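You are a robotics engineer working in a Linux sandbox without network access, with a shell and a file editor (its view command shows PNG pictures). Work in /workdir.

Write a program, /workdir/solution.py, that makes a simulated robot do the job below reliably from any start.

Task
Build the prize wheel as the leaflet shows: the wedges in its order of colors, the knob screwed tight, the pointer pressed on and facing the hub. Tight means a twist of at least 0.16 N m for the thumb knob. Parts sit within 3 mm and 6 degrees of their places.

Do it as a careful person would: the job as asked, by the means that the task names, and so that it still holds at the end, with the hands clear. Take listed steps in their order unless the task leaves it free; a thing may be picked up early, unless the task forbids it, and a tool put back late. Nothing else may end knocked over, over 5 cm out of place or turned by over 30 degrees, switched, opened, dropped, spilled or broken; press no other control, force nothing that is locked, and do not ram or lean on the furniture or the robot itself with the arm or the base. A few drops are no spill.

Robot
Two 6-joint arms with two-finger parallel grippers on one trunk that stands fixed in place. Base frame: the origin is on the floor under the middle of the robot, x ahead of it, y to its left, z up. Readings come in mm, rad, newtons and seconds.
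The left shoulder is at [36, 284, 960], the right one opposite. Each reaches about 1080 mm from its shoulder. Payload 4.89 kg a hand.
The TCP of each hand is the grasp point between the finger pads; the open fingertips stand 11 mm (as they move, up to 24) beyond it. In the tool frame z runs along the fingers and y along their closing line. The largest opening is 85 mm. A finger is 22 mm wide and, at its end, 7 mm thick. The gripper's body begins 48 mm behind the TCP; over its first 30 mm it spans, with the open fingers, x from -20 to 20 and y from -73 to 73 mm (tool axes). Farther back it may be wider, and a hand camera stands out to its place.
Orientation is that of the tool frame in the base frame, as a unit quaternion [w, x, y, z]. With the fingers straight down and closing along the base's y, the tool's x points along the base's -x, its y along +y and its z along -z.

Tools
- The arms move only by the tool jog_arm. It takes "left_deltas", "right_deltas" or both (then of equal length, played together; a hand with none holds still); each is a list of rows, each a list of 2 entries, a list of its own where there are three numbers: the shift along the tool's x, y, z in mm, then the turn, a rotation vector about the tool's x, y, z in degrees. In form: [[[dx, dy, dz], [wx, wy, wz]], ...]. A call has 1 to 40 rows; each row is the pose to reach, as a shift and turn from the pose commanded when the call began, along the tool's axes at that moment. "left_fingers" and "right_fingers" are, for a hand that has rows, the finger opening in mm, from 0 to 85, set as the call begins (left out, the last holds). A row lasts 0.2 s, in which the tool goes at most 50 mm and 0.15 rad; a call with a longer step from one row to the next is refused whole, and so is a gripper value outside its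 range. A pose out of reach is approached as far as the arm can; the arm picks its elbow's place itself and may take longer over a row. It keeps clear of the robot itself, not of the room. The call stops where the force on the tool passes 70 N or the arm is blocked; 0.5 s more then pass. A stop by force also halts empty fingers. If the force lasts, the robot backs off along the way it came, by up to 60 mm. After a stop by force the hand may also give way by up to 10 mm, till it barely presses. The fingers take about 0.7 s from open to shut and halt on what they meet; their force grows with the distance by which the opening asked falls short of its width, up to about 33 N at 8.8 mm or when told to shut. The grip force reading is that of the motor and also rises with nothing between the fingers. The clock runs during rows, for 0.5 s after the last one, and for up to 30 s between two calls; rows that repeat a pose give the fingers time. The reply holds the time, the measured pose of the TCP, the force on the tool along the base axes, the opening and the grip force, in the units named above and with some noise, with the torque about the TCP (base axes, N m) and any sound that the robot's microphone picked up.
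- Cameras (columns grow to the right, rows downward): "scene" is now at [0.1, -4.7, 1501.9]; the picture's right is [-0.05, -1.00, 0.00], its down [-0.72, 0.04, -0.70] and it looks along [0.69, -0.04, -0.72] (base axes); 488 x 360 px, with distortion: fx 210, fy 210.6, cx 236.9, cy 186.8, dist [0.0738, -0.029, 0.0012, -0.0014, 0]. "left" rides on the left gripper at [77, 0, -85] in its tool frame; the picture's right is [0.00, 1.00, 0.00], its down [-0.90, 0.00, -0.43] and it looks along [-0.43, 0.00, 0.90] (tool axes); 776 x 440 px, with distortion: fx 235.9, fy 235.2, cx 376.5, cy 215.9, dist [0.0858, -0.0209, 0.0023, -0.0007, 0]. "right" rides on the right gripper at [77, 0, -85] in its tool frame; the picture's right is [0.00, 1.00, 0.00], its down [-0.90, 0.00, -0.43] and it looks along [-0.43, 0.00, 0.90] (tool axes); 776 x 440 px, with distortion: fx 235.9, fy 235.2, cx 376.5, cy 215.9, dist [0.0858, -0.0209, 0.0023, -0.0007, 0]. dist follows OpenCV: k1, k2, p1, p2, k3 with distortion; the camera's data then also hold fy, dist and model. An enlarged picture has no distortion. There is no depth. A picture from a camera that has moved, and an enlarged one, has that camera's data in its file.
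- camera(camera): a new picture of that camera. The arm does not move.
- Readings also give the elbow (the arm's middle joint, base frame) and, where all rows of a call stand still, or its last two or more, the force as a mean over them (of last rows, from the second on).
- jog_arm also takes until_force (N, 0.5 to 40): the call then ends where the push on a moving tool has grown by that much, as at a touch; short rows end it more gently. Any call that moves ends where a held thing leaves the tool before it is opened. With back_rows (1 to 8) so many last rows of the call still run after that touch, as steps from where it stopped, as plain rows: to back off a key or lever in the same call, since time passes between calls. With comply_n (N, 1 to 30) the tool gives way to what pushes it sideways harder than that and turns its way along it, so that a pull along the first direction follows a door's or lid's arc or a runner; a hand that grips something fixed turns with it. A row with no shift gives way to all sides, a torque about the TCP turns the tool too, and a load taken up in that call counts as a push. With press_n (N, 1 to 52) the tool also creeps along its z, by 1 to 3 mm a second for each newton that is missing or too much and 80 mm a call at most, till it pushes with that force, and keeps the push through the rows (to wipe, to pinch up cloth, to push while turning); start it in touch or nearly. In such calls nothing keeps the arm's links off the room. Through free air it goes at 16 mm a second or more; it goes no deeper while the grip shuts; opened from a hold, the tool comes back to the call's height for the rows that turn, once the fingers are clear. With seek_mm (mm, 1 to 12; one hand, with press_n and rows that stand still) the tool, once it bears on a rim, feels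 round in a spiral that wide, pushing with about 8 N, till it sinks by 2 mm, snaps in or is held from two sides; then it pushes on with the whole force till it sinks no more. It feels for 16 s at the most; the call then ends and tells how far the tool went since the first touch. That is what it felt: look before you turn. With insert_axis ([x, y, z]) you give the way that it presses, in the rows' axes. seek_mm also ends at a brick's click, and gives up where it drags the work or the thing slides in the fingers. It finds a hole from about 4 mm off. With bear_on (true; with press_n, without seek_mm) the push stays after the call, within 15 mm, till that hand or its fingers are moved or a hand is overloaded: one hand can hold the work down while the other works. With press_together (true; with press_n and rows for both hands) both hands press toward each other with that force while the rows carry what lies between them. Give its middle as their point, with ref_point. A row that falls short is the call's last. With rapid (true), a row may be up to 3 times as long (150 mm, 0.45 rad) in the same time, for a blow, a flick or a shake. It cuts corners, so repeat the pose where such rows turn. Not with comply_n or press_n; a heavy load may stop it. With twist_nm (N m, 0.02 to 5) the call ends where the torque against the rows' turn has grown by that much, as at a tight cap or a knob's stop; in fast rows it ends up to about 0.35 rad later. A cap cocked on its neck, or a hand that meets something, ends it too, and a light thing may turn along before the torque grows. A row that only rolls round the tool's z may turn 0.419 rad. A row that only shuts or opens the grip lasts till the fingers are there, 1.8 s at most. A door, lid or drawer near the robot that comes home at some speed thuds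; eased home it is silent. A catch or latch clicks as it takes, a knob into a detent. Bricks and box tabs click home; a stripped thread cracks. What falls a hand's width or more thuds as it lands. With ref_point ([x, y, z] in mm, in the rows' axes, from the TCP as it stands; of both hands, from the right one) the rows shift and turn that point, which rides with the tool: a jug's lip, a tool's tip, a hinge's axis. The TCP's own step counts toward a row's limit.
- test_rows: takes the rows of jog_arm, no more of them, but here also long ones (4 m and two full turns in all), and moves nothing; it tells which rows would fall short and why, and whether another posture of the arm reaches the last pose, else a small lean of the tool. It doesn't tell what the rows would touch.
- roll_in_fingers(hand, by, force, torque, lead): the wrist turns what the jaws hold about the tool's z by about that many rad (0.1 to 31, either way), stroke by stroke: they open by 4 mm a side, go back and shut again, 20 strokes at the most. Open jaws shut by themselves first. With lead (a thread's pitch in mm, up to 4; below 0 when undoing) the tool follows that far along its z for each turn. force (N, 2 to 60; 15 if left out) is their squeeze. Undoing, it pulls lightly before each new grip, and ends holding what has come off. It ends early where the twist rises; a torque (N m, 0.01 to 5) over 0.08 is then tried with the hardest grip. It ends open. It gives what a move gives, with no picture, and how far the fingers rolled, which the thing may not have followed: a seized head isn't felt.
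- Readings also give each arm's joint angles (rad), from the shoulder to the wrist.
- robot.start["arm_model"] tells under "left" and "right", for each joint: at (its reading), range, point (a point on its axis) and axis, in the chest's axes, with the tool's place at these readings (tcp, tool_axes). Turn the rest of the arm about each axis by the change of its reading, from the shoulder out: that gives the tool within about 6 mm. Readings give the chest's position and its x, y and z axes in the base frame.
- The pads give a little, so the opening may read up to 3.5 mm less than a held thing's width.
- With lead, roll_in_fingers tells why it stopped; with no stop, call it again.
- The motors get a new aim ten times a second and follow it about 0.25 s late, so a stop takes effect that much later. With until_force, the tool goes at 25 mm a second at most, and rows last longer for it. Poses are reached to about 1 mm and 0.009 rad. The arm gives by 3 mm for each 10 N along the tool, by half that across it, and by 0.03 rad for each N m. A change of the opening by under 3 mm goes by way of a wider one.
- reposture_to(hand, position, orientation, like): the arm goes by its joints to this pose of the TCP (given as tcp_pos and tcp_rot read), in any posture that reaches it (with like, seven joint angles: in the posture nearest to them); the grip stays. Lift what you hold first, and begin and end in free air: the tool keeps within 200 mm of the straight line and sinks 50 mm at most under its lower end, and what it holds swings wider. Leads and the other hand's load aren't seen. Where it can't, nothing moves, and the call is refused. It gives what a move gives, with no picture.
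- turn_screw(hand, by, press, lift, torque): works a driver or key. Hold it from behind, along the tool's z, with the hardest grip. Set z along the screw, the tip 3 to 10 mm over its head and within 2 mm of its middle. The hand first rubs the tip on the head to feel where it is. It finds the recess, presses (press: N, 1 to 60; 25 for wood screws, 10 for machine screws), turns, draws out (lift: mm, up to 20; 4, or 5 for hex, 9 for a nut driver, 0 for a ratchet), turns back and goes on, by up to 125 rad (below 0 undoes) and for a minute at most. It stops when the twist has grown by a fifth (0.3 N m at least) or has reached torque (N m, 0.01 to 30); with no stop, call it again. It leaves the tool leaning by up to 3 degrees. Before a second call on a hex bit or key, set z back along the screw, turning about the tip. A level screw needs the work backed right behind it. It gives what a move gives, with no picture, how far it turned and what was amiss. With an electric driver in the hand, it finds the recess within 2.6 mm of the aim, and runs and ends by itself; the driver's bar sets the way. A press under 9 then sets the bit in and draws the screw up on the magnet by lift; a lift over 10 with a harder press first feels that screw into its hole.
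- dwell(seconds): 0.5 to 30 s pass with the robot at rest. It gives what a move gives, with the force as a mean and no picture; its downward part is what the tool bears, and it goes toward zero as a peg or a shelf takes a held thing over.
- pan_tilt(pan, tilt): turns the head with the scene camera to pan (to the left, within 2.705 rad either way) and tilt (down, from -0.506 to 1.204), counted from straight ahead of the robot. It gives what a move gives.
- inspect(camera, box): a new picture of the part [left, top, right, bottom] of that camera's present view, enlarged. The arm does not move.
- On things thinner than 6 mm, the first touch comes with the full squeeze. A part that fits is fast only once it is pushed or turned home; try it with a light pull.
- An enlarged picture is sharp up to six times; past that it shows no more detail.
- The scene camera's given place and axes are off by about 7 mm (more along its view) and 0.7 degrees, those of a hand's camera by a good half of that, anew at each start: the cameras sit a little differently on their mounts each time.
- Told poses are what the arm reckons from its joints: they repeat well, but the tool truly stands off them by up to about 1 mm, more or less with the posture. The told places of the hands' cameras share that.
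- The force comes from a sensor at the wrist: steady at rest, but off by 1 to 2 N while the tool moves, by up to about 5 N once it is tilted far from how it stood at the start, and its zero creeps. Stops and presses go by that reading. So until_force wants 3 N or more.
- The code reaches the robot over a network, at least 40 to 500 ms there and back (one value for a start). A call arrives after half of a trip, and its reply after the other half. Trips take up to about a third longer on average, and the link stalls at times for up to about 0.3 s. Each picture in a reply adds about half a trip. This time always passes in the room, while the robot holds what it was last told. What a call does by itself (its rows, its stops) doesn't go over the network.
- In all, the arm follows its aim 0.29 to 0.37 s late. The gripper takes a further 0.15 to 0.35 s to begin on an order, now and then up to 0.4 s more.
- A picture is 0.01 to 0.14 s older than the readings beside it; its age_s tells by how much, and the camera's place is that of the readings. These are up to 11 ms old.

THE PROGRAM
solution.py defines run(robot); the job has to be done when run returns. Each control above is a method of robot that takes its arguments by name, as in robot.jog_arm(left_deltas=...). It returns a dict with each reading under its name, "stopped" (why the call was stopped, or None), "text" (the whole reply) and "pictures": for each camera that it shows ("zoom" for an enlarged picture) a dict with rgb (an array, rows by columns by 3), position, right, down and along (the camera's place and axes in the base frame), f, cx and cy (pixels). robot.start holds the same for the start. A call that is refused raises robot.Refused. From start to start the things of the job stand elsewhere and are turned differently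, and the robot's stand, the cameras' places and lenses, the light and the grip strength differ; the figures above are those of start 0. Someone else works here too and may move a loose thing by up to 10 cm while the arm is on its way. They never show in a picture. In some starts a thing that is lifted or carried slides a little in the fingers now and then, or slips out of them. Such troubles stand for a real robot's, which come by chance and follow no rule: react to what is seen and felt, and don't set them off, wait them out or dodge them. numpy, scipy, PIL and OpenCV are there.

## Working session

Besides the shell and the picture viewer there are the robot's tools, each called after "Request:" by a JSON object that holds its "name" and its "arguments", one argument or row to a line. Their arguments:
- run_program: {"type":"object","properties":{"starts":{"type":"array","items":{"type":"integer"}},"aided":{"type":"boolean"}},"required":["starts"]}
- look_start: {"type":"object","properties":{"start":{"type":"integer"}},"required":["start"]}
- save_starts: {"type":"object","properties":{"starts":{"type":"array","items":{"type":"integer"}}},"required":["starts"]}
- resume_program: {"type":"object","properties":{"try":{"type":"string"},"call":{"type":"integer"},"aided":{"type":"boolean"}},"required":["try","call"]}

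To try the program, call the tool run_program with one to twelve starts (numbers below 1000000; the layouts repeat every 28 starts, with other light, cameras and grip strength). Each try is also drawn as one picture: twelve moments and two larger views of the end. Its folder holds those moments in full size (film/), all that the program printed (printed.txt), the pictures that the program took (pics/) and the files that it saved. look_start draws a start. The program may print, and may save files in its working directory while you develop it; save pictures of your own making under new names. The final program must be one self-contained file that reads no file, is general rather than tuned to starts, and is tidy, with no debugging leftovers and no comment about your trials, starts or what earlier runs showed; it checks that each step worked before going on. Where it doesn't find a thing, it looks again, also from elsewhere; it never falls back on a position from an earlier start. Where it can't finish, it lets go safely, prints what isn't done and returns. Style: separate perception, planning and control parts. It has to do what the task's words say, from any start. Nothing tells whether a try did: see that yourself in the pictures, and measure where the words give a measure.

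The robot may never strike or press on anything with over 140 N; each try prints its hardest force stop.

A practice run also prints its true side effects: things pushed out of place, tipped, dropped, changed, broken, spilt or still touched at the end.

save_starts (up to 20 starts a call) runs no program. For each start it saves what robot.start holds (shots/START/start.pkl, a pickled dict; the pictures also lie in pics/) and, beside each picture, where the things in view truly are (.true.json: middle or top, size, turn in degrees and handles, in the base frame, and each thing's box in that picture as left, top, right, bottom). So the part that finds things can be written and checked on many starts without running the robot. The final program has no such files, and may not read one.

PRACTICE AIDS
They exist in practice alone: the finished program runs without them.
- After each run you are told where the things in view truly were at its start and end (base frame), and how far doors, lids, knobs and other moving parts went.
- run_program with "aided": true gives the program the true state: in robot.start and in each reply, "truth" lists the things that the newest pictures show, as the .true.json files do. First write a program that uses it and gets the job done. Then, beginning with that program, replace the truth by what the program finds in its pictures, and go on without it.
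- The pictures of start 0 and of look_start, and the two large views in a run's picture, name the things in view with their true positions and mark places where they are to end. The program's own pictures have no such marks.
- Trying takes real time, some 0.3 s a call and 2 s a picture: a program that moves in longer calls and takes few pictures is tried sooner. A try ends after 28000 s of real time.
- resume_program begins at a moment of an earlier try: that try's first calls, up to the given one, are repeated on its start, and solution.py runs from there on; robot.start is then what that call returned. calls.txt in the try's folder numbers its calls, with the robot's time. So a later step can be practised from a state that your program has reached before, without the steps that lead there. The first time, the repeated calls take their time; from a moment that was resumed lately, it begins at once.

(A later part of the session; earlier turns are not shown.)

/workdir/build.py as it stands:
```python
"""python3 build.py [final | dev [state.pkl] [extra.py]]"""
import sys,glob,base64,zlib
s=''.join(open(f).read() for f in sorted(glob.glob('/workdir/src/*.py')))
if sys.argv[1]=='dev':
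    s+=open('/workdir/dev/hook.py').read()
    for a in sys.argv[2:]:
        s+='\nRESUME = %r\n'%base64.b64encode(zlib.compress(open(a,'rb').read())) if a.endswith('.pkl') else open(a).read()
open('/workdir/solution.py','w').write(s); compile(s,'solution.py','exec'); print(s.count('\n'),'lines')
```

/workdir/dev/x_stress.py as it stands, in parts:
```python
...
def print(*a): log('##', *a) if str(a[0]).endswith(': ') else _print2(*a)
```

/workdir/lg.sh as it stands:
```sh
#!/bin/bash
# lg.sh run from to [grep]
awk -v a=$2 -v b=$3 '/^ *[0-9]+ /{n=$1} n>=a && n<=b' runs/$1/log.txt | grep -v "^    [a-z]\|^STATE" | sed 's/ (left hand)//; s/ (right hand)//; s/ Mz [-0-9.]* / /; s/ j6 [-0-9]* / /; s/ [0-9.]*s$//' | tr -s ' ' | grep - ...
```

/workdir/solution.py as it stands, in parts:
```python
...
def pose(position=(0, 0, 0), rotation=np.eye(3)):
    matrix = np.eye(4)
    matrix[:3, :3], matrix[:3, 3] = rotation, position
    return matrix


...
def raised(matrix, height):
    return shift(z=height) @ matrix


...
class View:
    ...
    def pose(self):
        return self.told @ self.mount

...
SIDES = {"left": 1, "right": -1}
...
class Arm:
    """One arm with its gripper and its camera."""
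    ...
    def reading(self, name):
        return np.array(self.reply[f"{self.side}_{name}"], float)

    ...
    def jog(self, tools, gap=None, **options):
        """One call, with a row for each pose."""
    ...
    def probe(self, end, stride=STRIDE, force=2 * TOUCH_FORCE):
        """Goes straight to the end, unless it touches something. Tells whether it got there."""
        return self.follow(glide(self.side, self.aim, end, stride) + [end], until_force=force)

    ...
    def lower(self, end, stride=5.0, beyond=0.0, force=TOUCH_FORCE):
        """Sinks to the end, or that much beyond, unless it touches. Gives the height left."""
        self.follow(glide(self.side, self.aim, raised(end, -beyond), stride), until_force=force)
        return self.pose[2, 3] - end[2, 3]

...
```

Request:
{"name": "run_program", "arguments": {
  "starts": [2800,2801,2802,2803,2804,2805,2806,2807,2808,2809,2810,2811]
}}

```text
start 2800: the program ran to its end; ended at 728 s after 386 calls; force stops 0; side effects: none; picture: runs/019_start2800/film.png
truly, at the start (base frame, mm): wheel stand middle [756.0, -58.0, 778.0], turned -87.0 degrees; glide collar middle [572.0, -61.0, 745.0], turned 168.0 degrees; ribbed disc middle [779.0, 229.0, 754.0], turned -91.0 degrees; red wedge middle [733.0, -395.0, 753.0], turned 3.0 degrees; white wedge middle [583.0, -232.0, 753.0], turned -179.0 degrees; blue wedge middle [854.0, -386.0, 753.0], turned 100.0 degrees; yellow wedge middle [612.0, -478.0, 753.0], turned 8.0 degrees; purple wedge middle [722.0, -260.0, 753.0], turned 19.0 degrees; green wedge middle [844.0, -263.0, 753.0], turned 153.0 degrees; black wedge middle [630.0, -386.0, 753.0], turned 1.0 degrees; orange wedge middle [840.0, -559.0, 753.0], turned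 52.0 degrees; hub cover middle [711.0, 428.0, 749.0], turned 4.0 degrees; thumb knob middle [644.0, 448.0, 753.0], turned -105.0 degrees; arrow pointer middle [583.0, 182.0, 766.0], turned 7.0 degrees
truly, at the end (base frame, mm): wheel stand middle [756.0, -58.0, 778.0], turned -87.0 degrees; glide collar middle [755.0, -38.0, 765.0], turned 163.0 degrees; ribbed disc middle [755.0, -38.0, 784.0], turned -132.0 degrees; red wedge middle [758.0, -97.0, 789.0], turned -87.0 degrees; white wedge middle [799.0, -76.0, 789.0], turned -42.0 degrees; blue wedge middle [813.0, -34.0, 789.0], turned 3.0 degrees; yellow wedge middle [794.0, 6.0, 789.0], turned 49.0 degrees; purple wedge middle [751.0, 20.0, 789.0], turned 93.0 degrees; green wedge middle [712.0, 1.0, 789.0], turned 139.0 degrees; black wedge middle [697.0, -42.0, 789.0], turned -177.0 degrees; orange wedge middle [717.0, -82.0, 789.0], turned -132.0 degrees; hub cover middle [755.0, -38.0, 794.0], turned -31.0 degrees; thumb knob middle [755.0, -38.0, 818.0], turned -132.0 degrees; arrow pointer middle [761.0, -145.0, 786.0], turned -87.0 degrees
Leaflet, clockwise: yellow wedge, blue wedge, white wedge, red wedge, orange wedge, black wedge, green wedge, purple wedge
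Fitted: collar
Fitted: disc
Fitted: yellow wedge
Fitted: blue wedge
Fitted: white wedge
Fitted: red wedge
Fitted: orange wedge
Fitted: black wedge
Fitted: green wedge
Fitted: purple wedge
Fitted: hub cover
The knob took a twist of 0.41 N m
Fitted: knob
Fitted: pointer
The prize wheel is complete.

start 2801: the program ran to its end; ended at 1122 s after 501 calls; force stops 0; side effects: none; picture: runs/019_start2801/film.png
truly, at the start (base frame, mm): wheel stand middle [745.0, 44.0, 778.0], turned -90.0 degrees; glide collar middle [583.0, 224.0, 745.0], turned -92.0 degrees; ribbed disc middle [809.0, 363.0, 754.0], turned 106.0 degrees; red wedge middle [836.0, -426.0, 753.0], turned 55.0 degrees; white wedge middle [553.0, -38.0, 753.0], turned 51.0 degrees; blue wedge middle [584.0, -436.0, 753.0], turned 93.0 degrees; yellow wedge middle [622.0, -286.0, 753.0], turned -171.0 degrees; purple wedge middle [960.0, -140.0, 753.0], turned 9.0 degrees; green wedge middle [918.0, -251.0, 753.0], turned 25.0 degrees; black wedge middle [784.0, -238.0, 753.0], turned 53.0 degrees; orange wedge middle [658.0, -183.0, 753.0], turned -167.0 degrees; hub cover middle [606.0, 439.0, 749.0], turned 47.0 degrees; thumb knob middle [624.0, 520.0, 753.0], turned 155.0 degrees; arrow pointer middle [641.0, 322.0, 766.0], turned 126.0 degrees
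truly, at the end (base frame, mm): wheel stand middle [745.0, 43.0, 778.0], turned -90.0 degrees; glide collar middle [745.0, 64.0, 765.0], turned -106.0 degrees; ribbed disc middle [745.0, 63.0, 784.0], turned 87.0 degrees; red wedge middle [742.0, 5.0, 789.0], turned -93.0 degrees; white wedge middle [784.0, 20.0, 789.0], turned -48.0 degrees; blue wedge middle [804.0, 60.0, 789.0], turned -3.0 degrees; yellow wedge middle [789.0, 103.0, 789.0], turned 42.0 degrees; purple wedge middle [748.0, 122.0, 789.0], turned 87.0 degrees; green wedge middle [706.0, 107.0, 789.0], turned 132.0 degrees; black wedge middle [688.0, 67.0, 789.0], turned 177.0 degrees; orange wedge middle [703.0, 25.0, 789.0], turned -138.0 degrees; hub cover middle [745.0, 63.0, 794.0], turned 17.0 degrees; thumb knob middle [745.0, 63.0, 818.0], turned 90.0 degrees; arrow pointer middle [744.0, -44.0, 786.0], turned -91.0 degrees
Trouble with the kit: the right camera's views disagree
Leaflet, clockwise: yellow wedge, blue wedge, white wedge, red wedge, orange wedge, black wedge, green wedge, purple wedge
Trouble with the collar: the collar is not where it was
Fitted: collar
Fitted: disc
Fitted: yellow wedge
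Fitted: blue wedge
Fitted: white wedge
Fitted: red wedge
Fitted: orange wedge
Fitted: black wedge
Fitted: green wedge
Fitted: purple wedge
The black wedge needs a closer look
Fitted: black wedge
Fitted: hub cover
The knob took a twist of 0.40 N m
Fitted: knob
Trouble with the pointer: it came off at a light pull
Trouble with the pointer: it came off at a light pull
Fitted: pointer
The prize wheel is complete.

start 2802: the program ran to its end; ended at 717 s after 389 calls; force stops 0; side effects: none; picture: runs/019_start2802/film.png
truly, at the start (base frame, mm): wheel stand middle [785.0, -79.0, 778.0], turned -5.0 degrees; glide collar middle [703.0, 293.0, 745.0], turned -137.0 degrees; ribbed disc middle [893.0, 219.0, 754.0], turned -71.0 degrees; red wedge middle [673.0, -387.0, 753.0], turned 52.0 degrees; white wedge middle [826.0, -292.0, 753.0], turned -149.0 degrees; blue wedge middle [1059.0, -397.0, 753.0], turned -150.0 degrees; yellow wedge middle [941.0, -305.0, 753.0], turned 97.0 degrees; purple wedge middle [987.0, -169.0, 753.0], turned -103.0 degrees; green wedge middle [1041.0, -519.0, 753.0], turned -107.0 degrees; black wedge middle [899.0, -426.0, 753.0], turned 2.0 degrees; orange wedge middle [745.0, -619.0, 753.0], turned 102.0 degrees; hub cover middle [696.0, 124.0, 749.0], turned 56.0 degrees; thumb knob middle [813.0, 385.0, 753.0], turned -57.0 degrees; arrow pointer middle [718.0, 405.0, 766.0], turned 90.0 degrees
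truly, at the end (base frame, mm): wheel stand middle [784.0, -79.0, 778.0], turned -5.0 degrees; glide collar middle [764.0, -77.0, 765.0], turned -166.0 degrees; ribbed disc middle [765.0, -77.0, 784.0], turned -102.0 degrees; red wedge middle [822.0, -89.0, 789.0], turned -12.0 degrees; white wedge middle [814.0, -45.0, 789.0], turned 33.0 degrees; blue wedge middle [777.0, -20.0, 789.0], turned 78.0 degrees; yellow wedge middle [733.0, -28.0, 789.0], turned 124.0 degrees; purple wedge middle [709.0, -65.0, 789.0], turned 168.0 degrees; green wedge middle [716.0, -109.0, 789.0], turned -147.0 degrees; black wedge middle [753.0, -134.0, 789.0], turned -102.0 degrees; orange wedge middle [797.0, -126.0, 789.0], turned -57.0 degrees; hub cover middle [765.0, -77.0, 794.0], turned 25.0 degrees; thumb knob middle [764.0, -77.0, 818.0], turned -95.0 degrees; arrow pointer middle [871.0, -87.0, 786.0], turned -5.0 degrees
Leaflet, clockwise: yellow wedge, blue wedge, white wedge, red wedge, orange wedge, black wedge, green wedge, purple wedge
Fitted: collar
Fitted: disc
Fitted: yellow wedge
Fitted: blue wedge
Fitted: white wedge
Fitted: red wedge
Fitted: orange wedge
Fitted: black wedge
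Fitted: green wedge
Fitted: purple wedge
Fitted: hub cover
The knob took a twist of 0.39 N m
Fitted: knob
Fitted: pointer
The prize wheel is complete.

start 2803: the program ran to its end; ended at 768 s after 416 calls; force stops 0; side effects: none; picture: runs/019_start2803/film.png
truly, at the start (base frame, mm): wheel stand middle [887.0, -89.0, 778.0], turned -89.0 degrees; glide collar middle [712.0, -48.0, 745.0], turned -92.0 degrees; ribbed disc middle [887.0, 185.0, 754.0], turned -74.0 degrees; red wedge middle [824.0, -384.0, 753.0], turned 10.0 degrees; white wedge middle [698.0, -140.0, 753.0], turned 177.0 degrees; blue wedge middle [1038.0, -443.0, 753.0], turned 157.0 degrees; yellow wedge middle [701.0, -525.0, 753.0], turned -49.0 degrees; purple wedge middle [777.0, -288.0, 753.0], turned -174.0 degrees; green wedge middle [952.0, -292.0, 753.0], turned -161.0 degrees; black wedge middle [712.0, -413.0, 753.0], turned -8.0 degrees; orange wedge middle [848.0, -540.0, 753.0], turned -31.0 degrees; hub cover middle [697.0, 37.0, 749.0], turned 179.0 degrees; thumb knob middle [813.0, 386.0, 753.0], turned 42.0 degrees; arrow pointer middle [695.0, 158.0, 766.0], turned 146.0 degrees
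truly, at the end (base frame, mm): wheel stand middle [887.0, -89.0, 778.0], turned -89.0 degrees; glide collar middle [887.0, -69.0, 765.0], turned -89.0 degrees; ribbed disc middle [887.0, -69.0, 784.0], turned -89.0 degrees; red wedge middle [888.0, -127.0, 789.0], turned -89.0 degrees; white wedge middle [929.0, -110.0, 789.0], turned -44.0 degrees; blue wedge middle [944.0, -68.0, 789.0], turned 1.0 degrees; yellow wedge middle [927.0, -27.0, 789.0], turned 46.0 degrees; purple wedge middle [885.0, -10.0, 789.0], turned 91.0 degrees; green wedge middle [845.0, -28.0, 789.0], turned 136.0 degrees; black wedge middle [828.0, -70.0, 789.0], turned -179.0 degrees; orange wedge middle [846.0, -111.0, 789.0], turned -134.0 degrees; hub cover middle [887.0, -69.0, 794.0], turned 165.0 degrees; thumb knob middle [887.0, -69.0, 818.0], turned 2.0 degrees; arrow pointer middle [890.0, -176.0, 786.0], turned -89.0 degrees
Leaflet, clockwise: yellow wedge, blue wedge, white wedge, red wedge, orange wedge, black wedge, green wedge, purple wedge
Fitted: collar
Fitted: disc
Fitted: yellow wedge
Fitted: blue wedge
Trouble with the white wedge: the fingers don't hold it
Fitted: white wedge
Fitted: red wedge
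Fitted: orange wedge
Fitted: black wedge
Fitted: green wedge
Fitted: purple wedge
Fitted: hub cover
The knob took a twist of 0.73 N m
Fitted: knob
Fitted: pointer
The prize wheel is complete.

start 2804: the program ran to its end; ended at 857 s after 417 calls; force stops 0; side effects: none; picture: runs/019_start2804/film.png
truly, at the start (base frame, mm): wheel stand middle [797.0, 14.0, 778.0], turned -91.0 degrees; glide collar middle [630.0, 48.0, 745.0], turned 5.0 degrees; ribbed disc middle [895.0, 308.0, 754.0], turned 104.0 degrees; red wedge middle [784.0, -292.0, 753.0], turned 0.0 degrees; white wedge middle [669.0, -194.0, 753.0], turned 160.0 degrees; blue wedge middle [882.0, -292.0, 753.0], turned -86.0 degrees; yellow wedge middle [731.0, -425.0, 753.0], turned -111.0 degrees; purple wedge middle [770.0, -172.0, 753.0], turned -2.0 degrees; green wedge middle [915.0, -173.0, 753.0], turned 81.0 degrees; black wedge middle [676.0, -321.0, 753.0], turned -5.0 degrees; orange wedge middle [907.0, -401.0, 753.0], turned 83.0 degrees; hub cover middle [690.0, 309.0, 749.0], turned 93.0 degrees; thumb knob middle [676.0, 397.0, 753.0], turned -11.0 degrees; arrow pointer middle [730.0, 527.0, 766.0], turned -155.0 degrees
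truly, at the end (base frame, mm): wheel stand middle [795.0, 14.0, 778.0], turned -91.0 degrees; glide collar middle [795.0, 34.0, 765.0], turned -2.0 degrees; ribbed disc middle [795.0, 34.0, 784.0], turned 88.0 degrees; red wedge middle [793.0, -24.0, 789.0], turned -92.0 degrees; white wedge middle [835.0, -8.0, 789.0], turned -47.0 degrees; blue wedge middle [852.0, 33.0, 789.0], turned -1.0 degrees; yellow wedge middle [837.0, 75.0, 789.0], turned 43.0 degrees; purple wedge middle [796.0, 92.0, 789.0], turned 88.0 degrees; green wedge middle [754.0, 76.0, 789.0], turned 134.0 degrees; black wedge middle [736.0, 36.0, 789.0], turned 179.0 degrees; orange wedge middle [752.0, -6.0, 789.0], turned -137.0 degrees; hub cover middle [795.0, 34.0, 794.0], turned 78.0 degrees; thumb knob middle [795.0, 34.0, 818.0], turned -46.0 degrees; arrow pointer middle [794.0, -73.0, 786.0], turned -90.0 degrees
Leaflet, clockwise: yellow wedge, blue wedge, white wedge, red wedge, orange wedge, black wedge, green wedge, purple wedge
Trouble with the collar: the collar is not where it was
Fitted: collar
Fitted: disc
Fitted: yellow wedge
Fitted: blue wedge
Fitted: white wedge
Fitted: red wedge
Fitted: orange wedge
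Fitted: black wedge
Trouble with the green wedge: the fingers don't hold it
Fitted: green wedge
Fitted: purple wedge
Fitted: hub cover
The knob took a twist of 0.56 N m
Fitted: knob
Fitted: pointer
The prize wheel is complete.

start 2805: the program ran to its end; ended at 765 s after 397 calls; force stops 0; side effects: none; picture: runs/019_start2805/film.png
truly, at the start (base frame, mm): wheel stand middle [793.0, -12.0, 778.0], turned 2.0 degrees; glide collar middle [600.0, -90.0, 745.0], turned -9.0 degrees; ribbed disc middle [814.0, 283.0, 754.0], turned 7.0 degrees; red wedge middle [731.0, -341.0, 753.0], turned 3.0 degrees; white wedge middle [602.0, -198.0, 753.0], turned 113.0 degrees; blue wedge middle [983.0, -345.0, 753.0], turned 125.0 degrees; yellow wedge middle [609.0, -521.0, 753.0], turned 18.0 degrees; purple wedge middle [757.0, -175.0, 753.0], turned 0.0 degrees; green wedge middle [895.0, -185.0, 753.0], turned 99.0 degrees; black wedge middle [616.0, -346.0, 753.0], turned -35.0 degrees; orange wedge middle [851.0, -349.0, 753.0], turned 7.0 degrees; hub cover middle [631.0, 208.0, 749.0], turned 8.0 degrees; thumb knob middle [573.0, 57.0, 753.0], turned -26.0 degrees; arrow pointer middle [645.0, 416.0, 766.0], turned -103.0 degrees
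truly, at the end (base frame, mm): wheel stand middle [793.0, -12.0, 778.0], turned 2.0 degrees; glide collar middle [773.0, -12.0, 765.0], turned -16.0 degrees; ribbed disc middle [773.0, -12.0, 784.0], turned 0.0 degrees; red wedge middle [831.0, -12.0, 789.0], turned 0.0 degrees; white wedge middle [814.0, 30.0, 789.0], turned 45.0 degrees; blue wedge middle [773.0, 46.0, 789.0], turned 90.0 degrees; yellow wedge middle [732.0, 28.0, 789.0], turned 135.0 degrees; purple wedge middle [714.0, -13.0, 789.0], turned -180.0 degrees; green wedge middle [732.0, -54.0, 789.0], turned -135.0 degrees; black wedge middle [773.0, -71.0, 789.0], turned -89.0 degrees; orange wedge middle [815.0, -54.0, 789.0], turned -45.0 degrees; hub cover middle [773.0, -12.0, 794.0], turned -21.0 degrees; thumb knob middle [773.0, -13.0, 818.0], turned -43.0 degrees; arrow pointer middle [880.0, -9.0, 786.0], turned 2.0 degrees
Leaflet, clockwise: yellow wedge, blue wedge, white wedge, red wedge, orange wedge, black wedge, green wedge, purple wedge
Fitted: collar
Fitted: disc
Fitted: yellow wedge
Fitted: blue wedge
Fitted: white wedge
Fitted: red wedge
Fitted: orange wedge
Fitted: black wedge
Fitted: green wedge
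Trouble with the purple wedge: the purple wedge is not where it was
Fitted: purple wedge
Fitted: hub cover
The knob took a twist of 0.56 N m
Fitted: knob
Fitted: pointer
The prize wheel is complete.

start 2806: the program ran to its end; ended at 831 s after 437 calls; force stops 0; side effects: none; picture: runs/019_start2806/film.png
truly, at the start (base frame, mm): wheel stand middle [879.0, 120.0, 778.0], turned 92.0 degrees; glide collar middle [708.0, 102.0, 745.0], turned 0.0 degrees; ribbed disc middle [880.0, 380.0, 754.0], turned -80.0 degrees; red wedge middle [1019.0, -328.0, 753.0], turned -37.0 degrees; white wedge middle [688.0, -102.0, 753.0], turned -176.0 degrees; blue wedge middle [1030.0, -201.0, 753.0], turned -9.0 degrees; yellow wedge middle [817.0, -347.0, 753.0], turned -146.0 degrees; purple wedge middle [694.0, 0.0, 753.0], turned -168.0 degrees; green wedge middle [968.0, -98.0, 753.0], turned 162.0 degrees; black wedge middle [699.0, -230.0, 753.0], turned -8.0 degrees; orange wedge middle [840.0, -89.0, 753.0], turned 135.0 degrees; hub cover middle [863.0, 563.0, 749.0], turned -35.0 degrees; thumb knob middle [708.0, 394.0, 753.0], turned 156.0 degrees; arrow pointer middle [781.0, 543.0, 766.0], turned -91.0 degrees
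truly, at the end (base frame, mm): wheel stand middle [879.0, 120.0, 778.0], turned 92.0 degrees; glide collar middle [879.0, 100.0, 765.0], turned 3.0 degrees; ribbed disc middle [879.0, 100.0, 784.0], turned -88.0 degrees; red wedge middle [878.0, 158.0, 789.0], turned 92.0 degrees; white wedge middle [837.0, 140.0, 789.0], turned 137.0 degrees; blue wedge middle [822.0, 98.0, 789.0], turned -178.0 degrees; yellow wedge middle [840.0, 58.0, 789.0], turned -133.0 degrees; purple wedge middle [882.0, 41.0, 789.0], turned -88.0 degrees; green wedge middle [922.0, 59.0, 789.0], turned -43.0 degrees; black wedge middle [938.0, 103.0, 789.0], turned 2.0 degrees; orange wedge middle [919.0, 142.0, 789.0], turned 47.0 degrees; hub cover middle [880.0, 100.0, 794.0], turned -72.0 degrees; thumb knob middle [879.0, 100.0, 818.0], turned 137.0 degrees; arrow pointer middle [875.0, 207.0, 786.0], turned 92.0 degrees
Leaflet, clockwise: yellow wedge, blue wedge, white wedge, red wedge, orange wedge, black wedge, green wedge, purple wedge
Fitted: collar
Fitted: disc
Fitted: yellow wedge
Fitted: blue wedge
Fitted: white wedge
Fitted: red wedge
Fitted: orange wedge
Fitted: black wedge
Fitted: green wedge
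Fitted: purple wedge
Fitted: hub cover
The knob took a twist of 0.51 N m
Fitted: knob
Fitted: pointer
The prize wheel is complete.

start 2807: the program ran to its end; ended at 759 s after 411 calls; force stops 0; side effects: none; picture: runs/019_start2807/film.png
truly, at the start (base frame, mm): wheel stand middle [863.0, -47.0, 778.0], turned -88.0 degrees; glide collar middle [702.0, -64.0, 745.0], turned -32.0 degrees; ribbed disc middle [882.0, 223.0, 754.0], turned -75.0 degrees; red wedge middle [835.0, -397.0, 753.0], turned -180.0 degrees; white wedge middle [694.0, -252.0, 753.0], turned -178.0 degrees; blue wedge middle [1051.0, -286.0, 753.0], turned 68.0 degrees; yellow wedge middle [699.0, -466.0, 753.0], turned 175.0 degrees; purple wedge middle [829.0, -279.0, 753.0], turned 71.0 degrees; green wedge middle [939.0, -290.0, 753.0], turned -21.0 degrees; black wedge middle [707.0, -354.0, 753.0], turned 10.0 degrees; orange wedge middle [878.0, -531.0, 753.0], turned -9.0 degrees; hub cover middle [685.0, 84.0, 749.0], turned 3.0 degrees; thumb knob middle [919.0, 387.0, 753.0], turned 45.0 degrees; arrow pointer middle [691.0, 318.0, 766.0], turned -169.0 degrees
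truly, at the end (base frame, mm): wheel stand middle [862.0, -47.0, 778.0], turned -88.0 degrees; glide collar middle [862.0, -27.0, 765.0], turned -28.0 degrees; ribbed disc middle [861.0, -27.0, 784.0], turned -88.0 degrees; red wedge middle [863.0, -86.0, 789.0], turned -88.0 degrees; white wedge middle [904.0, -68.0, 789.0], turned -43.0 degrees; blue wedge middle [919.0, -26.0, 789.0], turned 2.0 degrees; yellow wedge middle [901.0, 15.0, 789.0], turned 47.0 degrees; purple wedge middle [859.0, 30.0, 789.0], turned 92.0 degrees; green wedge middle [819.0, 13.0, 789.0], turned 137.0 degrees; black wedge middle [802.0, -30.0, 789.0], turned -178.0 degrees; orange wedge middle [821.0, -70.0, 789.0], turned -133.0 degrees; hub cover middle [861.0, -27.0, 794.0], turned 1.0 degrees; thumb knob middle [861.0, -27.0, 818.0], turned 3.0 degrees; arrow pointer middle [865.0, -134.0, 786.0], turned -88.0 degrees
Leaflet, clockwise: yellow wedge, blue wedge, white wedge, red wedge, orange wedge, black wedge, green wedge, purple wedge
Fitted: collar
Fitted: disc
Fitted: yellow wedge
Fitted: blue wedge
Fitted: white wedge
Fitted: red wedge
Fitted: orange wedge
Fitted: black wedge
Fitted: green wedge
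Fitted: purple wedge
Fitted: hub cover
The knob took a twist of 0.41 N m
Fitted: knob
Trouble with the pointer: it has shifted too far in the fingers
Fitted: pointer
The prize wheel is complete.

start 2808: the program ran to its end; ended at 806 s after 401 calls; force stops 0; side effects: none; picture: runs/019_start2808/film.png
truly, at the start (base frame, mm): wheel stand middle [867.0, 48.0, 778.0], turned -89.0 degrees; glide collar middle [735.0, 276.0, 745.0], turned 31.0 degrees; ribbed disc middle [903.0, 325.0, 754.0], turned 95.0 degrees; red wedge middle [939.0, -406.0, 753.0], turned -155.0 degrees; white wedge middle [678.0, -69.0, 753.0], turned 17.0 degrees; blue wedge middle [822.0, -242.0, 753.0], turned 176.0 degrees; yellow wedge middle [749.0, -465.0, 753.0], turned 37.0 degrees; purple wedge middle [823.0, -144.0, 753.0], turned -87.0 degrees; green wedge middle [972.0, -167.0, 753.0], turned -163.0 degrees; black wedge middle [705.0, -178.0, 753.0], turned 93.0 degrees; orange wedge middle [915.0, -272.0, 753.0], turned 177.0 degrees; hub cover middle [688.0, 95.0, 749.0], turned 147.0 degrees; thumb knob middle [872.0, 486.0, 753.0], turned 90.0 degrees; arrow pointer middle [664.0, 294.0, 766.0], turned 68.0 degrees
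truly, at the end (base frame, mm): wheel stand middle [866.0, 48.0, 778.0], turned -89.0 degrees; glide collar middle [866.0, 68.0, 765.0], turned 30.0 degrees; ribbed disc middle [866.0, 68.0, 784.0], turned 91.0 degrees; red wedge middle [868.0, 9.0, 789.0], turned -89.0 degrees; white wedge middle [908.0, 28.0, 789.0], turned -44.0 degrees; blue wedge middle [924.0, 69.0, 789.0], turned 1.0 degrees; yellow wedge middle [907.0, 109.0, 789.0], turned 46.0 degrees; purple wedge middle [865.0, 127.0, 789.0], turned 91.0 degrees; green wedge middle [825.0, 108.0, 789.0], turned 136.0 degrees; black wedge middle [808.0, 68.0, 789.0], turned -179.0 degrees; orange wedge middle [826.0, 27.0, 789.0], turned -134.0 degrees; hub cover middle [866.0, 68.0, 794.0], turned 149.0 degrees; thumb knob middle [866.0, 68.0, 818.0], turned 45.0 degrees; arrow pointer middle [867.0, -39.0, 786.0], turned -89.0 degrees
Leaflet, clockwise: yellow wedge, blue wedge, white wedge, red wedge, orange wedge, black wedge, green wedge, purple wedge
Fitted: collar
Fitted: disc
Fitted: yellow wedge
Fitted: blue wedge
Fitted: white wedge
Trouble with the red wedge: the red wedge is not where it was
Fitted: red wedge
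Fitted: orange wedge
Fitted: black wedge
Fitted: green wedge
Fitted: purple wedge
Fitted: hub cover
The knob took a twist of 0.40 N m
Fitted: knob
Fitted: pointer
The prize wheel is complete.

start 2809: the program ran to its end; ended at 856 s after 442 calls; force stops 0; side effects: none; picture: runs/019_start2809/film.png
truly, at the start (base frame, mm): wheel stand middle [900.0, 60.0, 778.0], turned -90.0 degrees; glide collar middle [713.0, 145.0, 745.0], turned 158.0 degrees; ribbed disc middle [950.0, 344.0, 754.0], turned -160.0 degrees; red wedge middle [866.0, -256.0, 753.0], turned -78.0 degrees; white wedge middle [712.0, -152.0, 753.0], turned -56.0 degrees; blue wedge middle [907.0, -357.0, 753.0], turned -8.0 degrees; yellow wedge middle [895.0, -484.0, 753.0], turned 98.0 degrees; purple wedge middle [915.0, -132.0, 753.0], turned 17.0 degrees; green wedge middle [1042.0, -144.0, 753.0], turned 180.0 degrees; black wedge middle [755.0, -357.0, 753.0], turned 20.0 degrees; orange wedge middle [1099.0, -373.0, 753.0], turned -140.0 degrees; hub cover middle [760.0, 382.0, 749.0], turned 23.0 degrees; thumb knob middle [827.0, 550.0, 753.0], turned 19.0 degrees; arrow pointer middle [753.0, 246.0, 766.0], turned 57.0 degrees
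truly, at the end (base frame, mm): wheel stand middle [900.0, 60.0, 778.0], turned -90.0 degrees; glide collar middle [900.0, 80.0, 765.0], turned 133.0 degrees; ribbed disc middle [900.0, 80.0, 784.0], turned 177.0 degrees; red wedge middle [897.0, 22.0, 789.0], turned -93.0 degrees; white wedge middle [939.0, 36.0, 789.0], turned -48.0 degrees; blue wedge middle [959.0, 77.0, 789.0], turned -3.0 degrees; yellow wedge middle [944.0, 119.0, 789.0], turned 42.0 degrees; purple wedge middle [903.0, 137.0, 789.0], turned 87.0 degrees; green wedge middle [861.0, 124.0, 789.0], turned 132.0 degrees; black wedge middle [841.0, 83.0, 789.0], turned 177.0 degrees; orange wedge middle [857.0, 41.0, 789.0], turned -138.0 degrees; hub cover middle [900.0, 80.0, 794.0], turned 0.0 degrees; thumb knob middle [900.0, 80.0, 818.0], turned -45.0 degrees; arrow pointer middle [900.0, -27.0, 786.0], turned -90.0 degrees
Leaflet, clockwise: yellow wedge, blue wedge, white wedge, red wedge, orange wedge, black wedge, green wedge, purple wedge
Fitted: collar
Fitted: disc
Fitted: yellow wedge
Fitted: blue wedge
Fitted: white wedge
Fitted: red wedge
Fitted: orange wedge
Fitted: black wedge
Fitted: green wedge
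Fitted: purple wedge
The black wedge needs a closer look
Fitted: black wedge
Fitted: hub cover
The knob took a twist of 0.48 N m
Fitted: knob
Fitted: pointer
The prize wheel is complete.

start 2810: the program ran to its end; ended at 865 s after 411 calls; force stops 0; side effects: none; picture: runs/019_start2810/film.png
truly, at the start (base frame, mm): wheel stand middle [867.0, 14.0, 778.0], turned -90.0 degrees; glide collar middle [725.0, 255.0, 745.0], turned 36.0 degrees; ribbed disc middle [893.0, 300.0, 754.0], turned -93.0 degrees; red wedge middle [797.0, -312.0, 753.0], turned -25.0 degrees; white wedge middle [672.0, -42.0, 753.0], turned 42.0 degrees; blue wedge middle [1095.0, -288.0, 753.0], turned 168.0 degrees; yellow wedge middle [767.0, -466.0, 753.0], turned 89.0 degrees; purple wedge middle [802.0, -181.0, 753.0], turned -115.0 degrees; green wedge middle [936.0, -220.0, 753.0], turned -127.0 degrees; black wedge middle [682.0, -339.0, 753.0], turned 110.0 degrees; orange wedge middle [1012.0, -443.0, 753.0], turned 168.0 degrees; hub cover middle [724.0, 362.0, 749.0], turned 128.0 degrees; thumb knob middle [717.0, 152.0, 753.0], turned -26.0 degrees; arrow pointer middle [722.0, 537.0, 766.0], turned -71.0 degrees
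truly, at the end (base frame, mm): wheel stand middle [867.0, 14.0, 778.0], turned -90.0 degrees; glide collar middle [867.0, 34.0, 765.0], turned 29.0 degrees; ribbed disc middle [867.0, 34.0, 784.0], turned -90.0 degrees; red wedge middle [866.0, -25.0, 789.0], turned -90.0 degrees; white wedge middle [908.0, -8.0, 789.0], turned -45.0 degrees; blue wedge middle [925.0, 34.0, 789.0], turned 0.0 degrees; yellow wedge middle [908.0, 74.0, 789.0], turned 45.0 degrees; purple wedge middle [867.0, 93.0, 789.0], turned 90.0 degrees; green wedge middle [826.0, 75.0, 789.0], turned 135.0 degrees; black wedge middle [808.0, 34.0, 789.0], turned 180.0 degrees; orange wedge middle [825.0, -7.0, 789.0], turned -136.0 degrees; hub cover middle [867.0, 34.0, 794.0], turned 104.0 degrees; thumb knob middle [867.0, 34.0, 818.0], turned -46.0 degrees; arrow pointer middle [866.0, -73.0, 786.0], turned -90.0 degrees
Leaflet, clockwise: yellow wedge, blue wedge, white wedge, red wedge, orange wedge, black wedge, green wedge, purple wedge
Fitted: collar
Fitted: disc
Fitted: yellow wedge
Fitted: blue wedge
Fitted: white wedge
Fitted: red wedge
Fitted: orange wedge
Fitted: black wedge
Fitted: green wedge
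Fitted: purple wedge
Fitted: hub cover
The knob took a twist of 0.46 N m
Fitted: knob
Fitted: pointer
The prize wheel is complete.

start 2811: the program ran to its end; ended at 1186 s after 533 calls; force stops 0; side effects: none; picture: runs/019_start2811/film.png
truly, at the start (base frame, mm): wheel stand middle [900.0, 84.0, 778.0], turned -178.0 degrees; glide collar middle [833.0, 386.0, 745.0], turned 0.0 degrees; ribbed disc middle [988.0, 337.0, 754.0], turned 1.0 degrees; red wedge middle [881.0, -236.0, 753.0], turned -6.0 degrees; white wedge middle [740.0, -87.0, 753.0], turned 78.0 degrees; blue wedge middle [967.0, -454.0, 753.0], turned 55.0 degrees; yellow wedge middle [738.0, -441.0, 753.0], turned -145.0 degrees; purple wedge middle [1090.0, -312.0, 753.0], turned -146.0 degrees; green wedge middle [1003.0, -175.0, 753.0], turned 171.0 degrees; black wedge middle [771.0, -234.0, 753.0], turned -136.0 degrees; orange wedge middle [856.0, -380.0, 753.0], turned -172.0 degrees; hub cover middle [846.0, -82.0, 749.0], turned 38.0 degrees; thumb knob middle [781.0, 532.0, 753.0], turned 166.0 degrees; arrow pointer middle [806.0, 278.0, 766.0], turned -107.0 degrees
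truly, at the end (base frame, mm): wheel stand middle [900.0, 84.0, 778.0], turned -178.0 degrees; glide collar middle [920.0, 85.0, 765.0], turned -49.0 degrees; ribbed disc middle [920.0, 84.0, 784.0], turned -3.0 degrees; red wedge middle [862.0, 88.0, 789.0], turned 177.0 degrees; white wedge middle [876.0, 45.0, 789.0], turned -138.0 degrees; blue wedge middle [916.0, 27.0, 789.0], turned -93.0 degrees; yellow wedge middle [958.0, 42.0, 789.0], turned -48.0 degrees; purple wedge middle [978.0, 81.0, 789.0], turned -3.0 degrees; green wedge middle [963.0, 123.0, 789.0], turned 42.0 degrees; black wedge middle [923.0, 142.0, 789.0], turned 87.0 degrees; orange wedge middle [881.0, 128.0, 789.0], turned 132.0 degrees; hub cover middle [920.0, 85.0, 794.0], turned 63.0 degrees; thumb knob middle [920.0, 85.0, 818.0], turned 137.0 degrees; arrow pointer middle [813.0, 81.0, 786.0], turned -178.0 degrees
Trouble with the kit: a part has gone out of sight
Leaflet, clockwise: yellow wedge, blue wedge, white wedge, red wedge, orange wedge, black wedge, green wedge, purple wedge
Fitted: collar
Fitted: disc
Fitted: yellow wedge
Fitted: blue wedge
Fitted: white wedge
Fitted: red wedge
Fitted: orange wedge
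Fitted: black wedge
Fitted: green wedge
Fitted: purple wedge
Fitted: hub cover
The knob took a twist of 0.43 N m
Fitted: knob
Fitted: pointer
The prize wheel is complete.
```

```bash
cd /workdir; cp solution.py dev/solution_019.py; tail -75 runs/019_start2801/calls.txt | cut -c1-150 | head -8; python3 - <<'EOF'
import re
for r in ('2801','2811'):
    L=[l.split() for l in open(f'/workdir/runs/019_start{r}/calls.txt')]
    print(r,''.join('i' if 'inspect' in ' '.join(l) else '.' for l in L))
EOF
for f in runs/01[78]*/log.txt; do echo $f $(grep -B1 -A3 "until_force=15\|until=15" $f | grep -o "[0-9.]*\] F\|row [0-9]*: TOUCH\| n[0-9]*" | sed 's/\] F//; s/: TOUCH//' | tail -16 | tr '\n' ' '); done
```

```text
427 921.1 s inspect
428 921.7 s inspect
429 926.6 s jog_arm
430 926.9 s inspect
431 927.3 s inspect
432 927.7 s inspect
433 939.7 s jog_arm
434 939.9 s inspect
2801 ..iiiiii.iii.i.i.i.i.i..iii.i.i.i.i.iiiiii.iii.i.i.i.i.i..iii.i.i.i.i.i.iiiiii.i.iii.i.i.i.i.....ii.ii....ii.i.....i.i....i..i......ii.ii....ii..i.....ii.ii....ii.i.....ii.ii....ii.i.....ii.ii....ii..i.....ii.ii....ii..i.....ii.ii....ii..i.....ii.ii....ii.i.....ii.ii....ii..iiiiiiiiii.i.i.i.....ii.ii....ii.i.....ii.ii....ii...i.................................................i..i...........ii...i.....ii.ii....ii..i........ii.iii.ii..i.i.i..i.....ii.ii....ii.i........ii..iii.ii..i.i.i........ii...
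2811 ..iiiiii.iii.i.i.i.i.i..iii.i.i.i.i.i.iiiiiiiii.iii.i.i.i.i.i..iii.i.i.i.i.i.iiiiii.i.i.....ii.ii....ii.i.i.....i.i....i...i......ii.ii....ii.i.........i.i.....ii.ii....ii..i......ii.ii....ii..i......ii.ii....ii..i.....ii.ii....ii..i.........i..i.....ii.ii....ii..i.........i...i.....ii.ii....ii...i.........i...i.....ii.ii....ii.iiiiiiiiii.i.....ii.ii....ii..i.i.....ii.ii....ii.i..................................................................................................i.i.................ii.i.....ii.ii....ii.i........ii..
runs/017_start42/log.txt n1 815.8 n15 814.5 n32 814.5 n21 814.5 n1 814.5 n4 861.2
runs/017_start44/log.txt n1 813.5 n15 813.5 n32 813.5 n21 813.5 n1 813.5 n4 860.4
runs/017_start46/log.txt n1 816.5 n15 815.1 n32 815.1 n21 815.1 n1 814.6 n4 861.9
runs/017_start49/log.txt n1 813.9 n15 812.8 n32 812.8 n21 812.8 n1 812.7 n4
runs/017_start51/log.txt n1 813.9 n15 812.3 n32 816.8 n21 812.6 n1 812.7 n4
runs/017_start53/log.txt
runs/017_start54/log.txt n1 813.3 n15 813.3 n32 813.3 n21 813.3 n1 813.2 n4 860.1
runs/017_start55/log.txt
runs/018_start53/log.txt n1 n15 n32 n21 815.9 n1 814.9 n4 862.1
runs/018_start55/log.txt n1 816.8 n15 815.2 n32 815.2 n21 815.2 n1 815.2 n4 861.7
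runs/018_start86/log.txt n1 814.9 n15 n32 n21 n1 813.9 n4 860.4
runs/018_start88/log.txt n1 815.3 n15 813.9 n32 814.9 n21 813.9 n1 813.9 n4 860.6
runs/018_start91/log.txt n1 814.1 n15 812.9 n32 812.9 n21 812.9 n1 812.1 n4 859.5
runs/018_start94/log.txt n1 814.2 n15 814.1 n32 814.1 n21 814.1 n1 814.1 n4 860.9
```

View /workdir/runs/019_start2801/film.png

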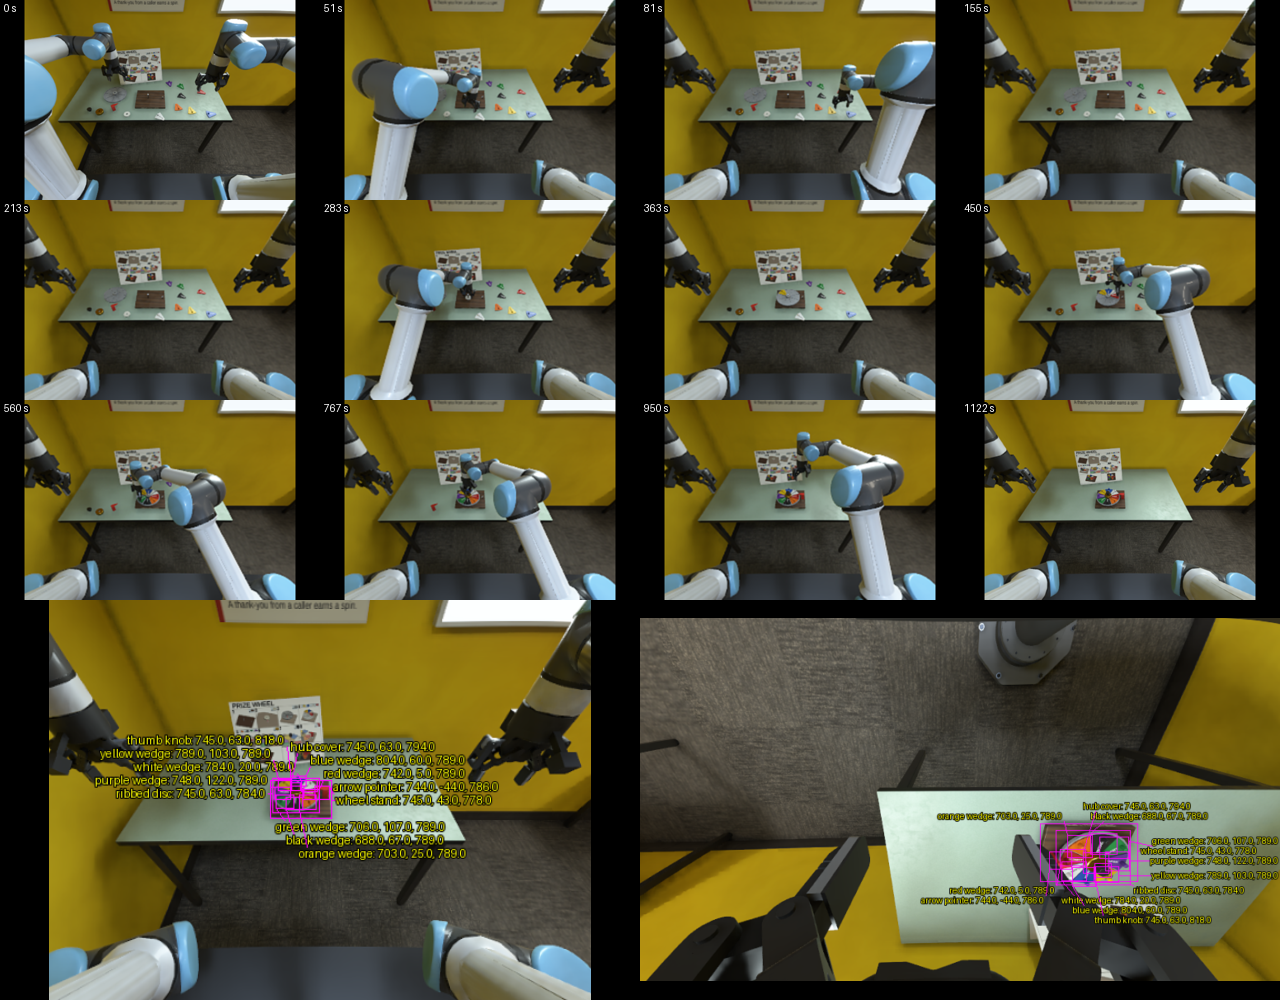

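```bash
cd /workdir && awk '$1>=405 && $1<=432 {printf "%s:%s:%s ", $1,$2,substr($4,1,1)}' runs/019_start2801/calls.txt; echo; W=220 ./lg.sh 017_start51 420 428 "."; cat > dev/x_pull.py <<'EOF'

def run(robot):
    start = dict(robot.dwell(seconds=0.5))
    side = min(SIDES, key=lambda s: start[s + '_tcp_pos'][2])
    arm = Arm.__new__(Arm); arm.robot, arm.side, arm.reply, arm.order, arm.load = robot, side, start, None, None; arm.aim = arm.pose
    def say(t): print(t, 'z %.1f' % arm.pose[2, 3], arm.reading('wrist_force'), 'g', arm.gap, arm.reading('grasp_force'), arm.reply.get('heard') or '', (arm.reply['stopped'] or '')[:22])
    def pull(n=9):
        out = []
        for k in range(n):
            arm.jog([raised(arm.aim, 0.4)] * 3); out.append('%.1f:%.1f%s' % (arm.pose[2, 3], arm.reading('wrist_force')[2], arm.reply.get('heard') or ''))
        print('  pull', ' '.join(out))
    say(side)
    arm.lower(arm.aim, stride=1, beyond=14, force=15); say('press'); print(arm.reply['text'][:300])
    r = arm.probe(raised(arm.aim, 6), stride=0.2, force=3); say('probe %s' % r)
    for f in (15, 15, 25):
        arm.lower(arm.aim, stride=1, beyond=20, force=f); say('press %d' % f); pull()
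EOF
python3 build.py final; cat dev/x_pull.py >> solution.py
```

```text
405:875.7:i 406:876.2:i 407:877.9:j 408:878.2:i 409:878.7:i 410:880.4:j 411:883.3:j 412:884.7:j 413:887.7:j 414:887.9:i 415:888.4:i 416:894.1:j 417:896.0:j 418:896.3:i 419:898.4:j 420:900.7:j 421:902.4:j 422:905.4:j 423:912.7:j 424:916.4:j 425:917.9:j 426:920.9:j 427:921.1:i 428:921.7:i 429:926.6:j 430:926.9:i 431:927.3:i 432:927.7:i 
 420 917s l n7 until=5.0 [837.6 21.3 813.8] F [ 1.1 0.1 -0.6] g 39.5 0.0 
 left 0.2
 421 918s l n1 fingers=0.0 [836.4 21.3 813.9] F [-2. 1.2 0. ] g 24.0 36.9 
 422 921s l n15 until=15.0 [836.1 21.2 812.3] F [-2.6 0.5 -0.7] g 24.0 37.0 snap row 12: TOUCH
 left -1.4
 423 928s l n32 until=3.0 [836.7 21.3 816.8] F [ 0.3 0. -0.9] g 24.0 36.9 pop row 29: TOUCH
 424 932s l n21 until=15.0 [836.3 21.1 812.6] F [-3.1 0.9 -0.9] g 24.0 37.2 snap row 15: TOUCH
 left -4.2
 425 934s l n1 fingers=40.0 [836.2 21.1 812.7] F [ 0.2 0.4 -0.8] g 39.5 0.0 
 426 936s l n4 until=10.0 [837.5 21.3 859. ] F [ 0.9 0.1 -1.1] g 39.5 0.0 
427 sight pointer [837.2 19.2 759.2] y-95.8 t2.8 sup 0.86 col 0.01 mis -0.75 moved [ 1.5 1.6 0.7 0.1 -2.6 0.4] free [-0.1 0. -0.1] 0.86 err [ 1.8 1.1 -0.8 -0.1 -2.8 0.2] tilt 0
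428 group stand [849.1 145.1 740. ] y-95.5 t0.0 sup 0.95 moved [ 0. -1.] 0.2 err [-0.3 1. -0. -0. 0. 0.5] tilt 0
is_on pointer True [ 2.4 0.2 -0.6 -0.1 -2.9 -0.3]
is_on pointer True [ 2.4 0.2 -0.6 -0.1 -2.9 -0.3]
## Fitted: pointer
2080 lines
```

```bash
cd /workdir && for f in runs/01[3-8]*/log.txt; do echo $(echo $f | cut -c6-17) $(grep -E " (snap|pop|crack|click)" $f | sed -E 's/^ *([0-9]+) [0-9]+s . n[0-9]+ ([a-z_]*=[0-9.]*)?.*(snap|pop|crack|click).*/\1:\2:\3/' | tr '\n' ' ') $(grep -c "Fitted: pointer" $f); done
```

```text
013_start57/ 401:until=15.0:snap 1
013_start58/ 371:press=8:snap 1
013_start60/ 402:fingers=40.0:snap 1
013_start61/ 385:until=15.0:snap 428::pop 434:until=15.0:snap 461::pop 470:until=15.0:snap 1
013_start63/ 0
013_start64/ 412:until=15.0:snap 1
013_start66/ 447:until=15.0:snap 452::pop 460:until=15.0:snap 1
013_start68/ 396:until=5.0:snap 440::pop 474::snap 1
014_start57/ 0
014_start60/ 0
014_start61/ 0
014_start64/ 0
015_start13/ 0
015_start15/ 0
015_start19/ 0
015_start22/ 0
016_start13/ 1
016_start15/ 1
016_start19/ 1
016_start22/ 1
017_start42/ 429:until=15.0:snap 1
017_start44/ 392:until=5.0:snap 1
017_start46/ 423:until=15.0:snap 1
017_start49/ 432:until=15.0:snap 1
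017_start51/ 422:until=15.0:snap 423:until=3.0:pop 424:until=15.0:snap 1
017_start53/ 0
017_start54/ 387:press=8:snap 1
017_start55/ 0
018_start53/ 555:until=5.0:snap 1
018_start55/ 695:until=15.0:snap 1
018_start86/ 636:until=15.0:snap 1
018_start88/ 549:until=15.0:snap 550:until=3.0:pop 551:until=15.0:snap 1
018_start91/ 573:until=15.0:snap 1
018_start94/ 551:fingers=40.1:snap 1
```

Request:
{"name": "resume_program", "arguments": {
  "try": "019_start2801",
  "call": 421
}}

```text
start 2801: the program ran to its end; ended at 966 s after 33 calls; force stops 0; side effects: wheel pointer is still touched; picture: runs/020_start2801/film.png
truly, at the start (base frame, mm): wheel stand middle [745.0, 44.0, 778.0], turned -90.0 degrees; glide collar middle [583.0, 224.0, 745.0], turned -92.0 degrees; ribbed disc middle [809.0, 363.0, 754.0], turned 106.0 degrees; red wedge middle [836.0, -426.0, 753.0], turned 55.0 degrees; white wedge middle [553.0, -38.0, 753.0], turned 51.0 degrees; blue wedge middle [584.0, -436.0, 753.0], turned 93.0 degrees; yellow wedge middle [622.0, -286.0, 753.0], turned -171.0 degrees; purple wedge middle [960.0, -140.0, 753.0], turned 9.0 degrees; green wedge middle [918.0, -251.0, 753.0], turned 25.0 degrees; black wedge middle [784.0, -238.0, 753.0], turned 53.0 degrees; orange wedge middle [658.0, -183.0, 753.0], turned -167.0 degrees; hub cover middle [606.0, 439.0, 749.0], turned 47.0 degrees; thumb knob middle [624.0, 520.0, 753.0], turned 155.0 degrees; arrow pointer middle [641.0, 322.0, 766.0], turned 126.0 degrees
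truly, at the end (base frame, mm): wheel stand middle [745.0, 43.0, 778.0], turned -90.0 degrees; glide collar middle [745.0, 64.0, 765.0], turned -106.0 degrees; ribbed disc middle [745.0, 64.0, 784.0], turned 87.0 degrees; red wedge middle [742.0, 5.0, 789.0], turned -93.0 degrees; white wedge middle [784.0, 20.0, 789.0], turned -48.0 degrees; blue wedge middle [804.0, 60.0, 789.0], turned -3.0 degrees; yellow wedge middle [789.0, 103.0, 789.0], turned 42.0 degrees; purple wedge middle [748.0, 122.0, 789.0], turned 87.0 degrees; green wedge middle [706.0, 107.0, 789.0], turned 132.0 degrees; black wedge middle [688.0, 67.0, 789.0], turned 177.0 degrees; orange wedge middle [703.0, 25.0, 789.0], turned -138.0 degrees; hub cover middle [745.0, 63.0, 794.0], turned 17.0 degrees; thumb knob middle [745.0, 63.0, 818.0], turned 90.0 degrees; arrow pointer middle [745.0, -44.0, 789.0], turned -91.0 degrees; leaflet middle [1080.0, 154.0, 873.0], turned -80.0 degrees
left z 814.1 [-0.5  0.7  0.5] g 24.0 39.2  
press z 812.9 [-0.7  0.8  1. ] g 24.0 38.9 snap stopped in row 11 (lef
time: 906.8
left_tcp_pos: [744.4, -61.2, 812.9]
left_tcp_rot: [-0.001, 0.711, 0.703, 0.0]
left_wrist_force: [-0.7, 0.8, 1.0]
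left_wrist_torque: [-0.1, -0.12, 0.0]
left_finger_gap: 24.0
left_grasp_force: 38.9
left_joint angles: [0.452, 1.0, 0.0, 0.922, 1.922, 1.573, -1.129]
left_elbow: [379.1, 257.1,
probe True z 817.8 [-0.8  0.  -0.2] g 24.0 38.9 pop 
press 15 z 812.9 [-0.1  0.8  1.4] g 24.0 38.6 snap stopped in row 15 (lef
  pull 812.9:0.9 812.9:0.5 812.9:-2.0 812.9:-2.7 812.9:-5.4 812.9:-5.2 812.9:-5.4 815.8:0.0pop 815.6:0.0
press 15 z 812.7 [-0.6 -0.1  2.1] g 24.0 38.5 snap stopped in row 13 (lef
  pull 812.7:1.4 812.7:1.2 812.7:-1.7 812.7:-1.8 812.7:-4.8 812.7:-5.1 812.7:-5.3 815.9:0.6pop 815.7:0.2
press 25 z 813.0 [-1.8  0.5  4.7] g 24.0 39.0 snap stopped in row 18 (lef
  pull 813.0:1.7 813.0:0.9 813.0:-1.9 813.0:-1.8 813.0:-2.0 813.0:-4.8 813.0:-5.0 816.0:0.3pop 815.7:0.2
```

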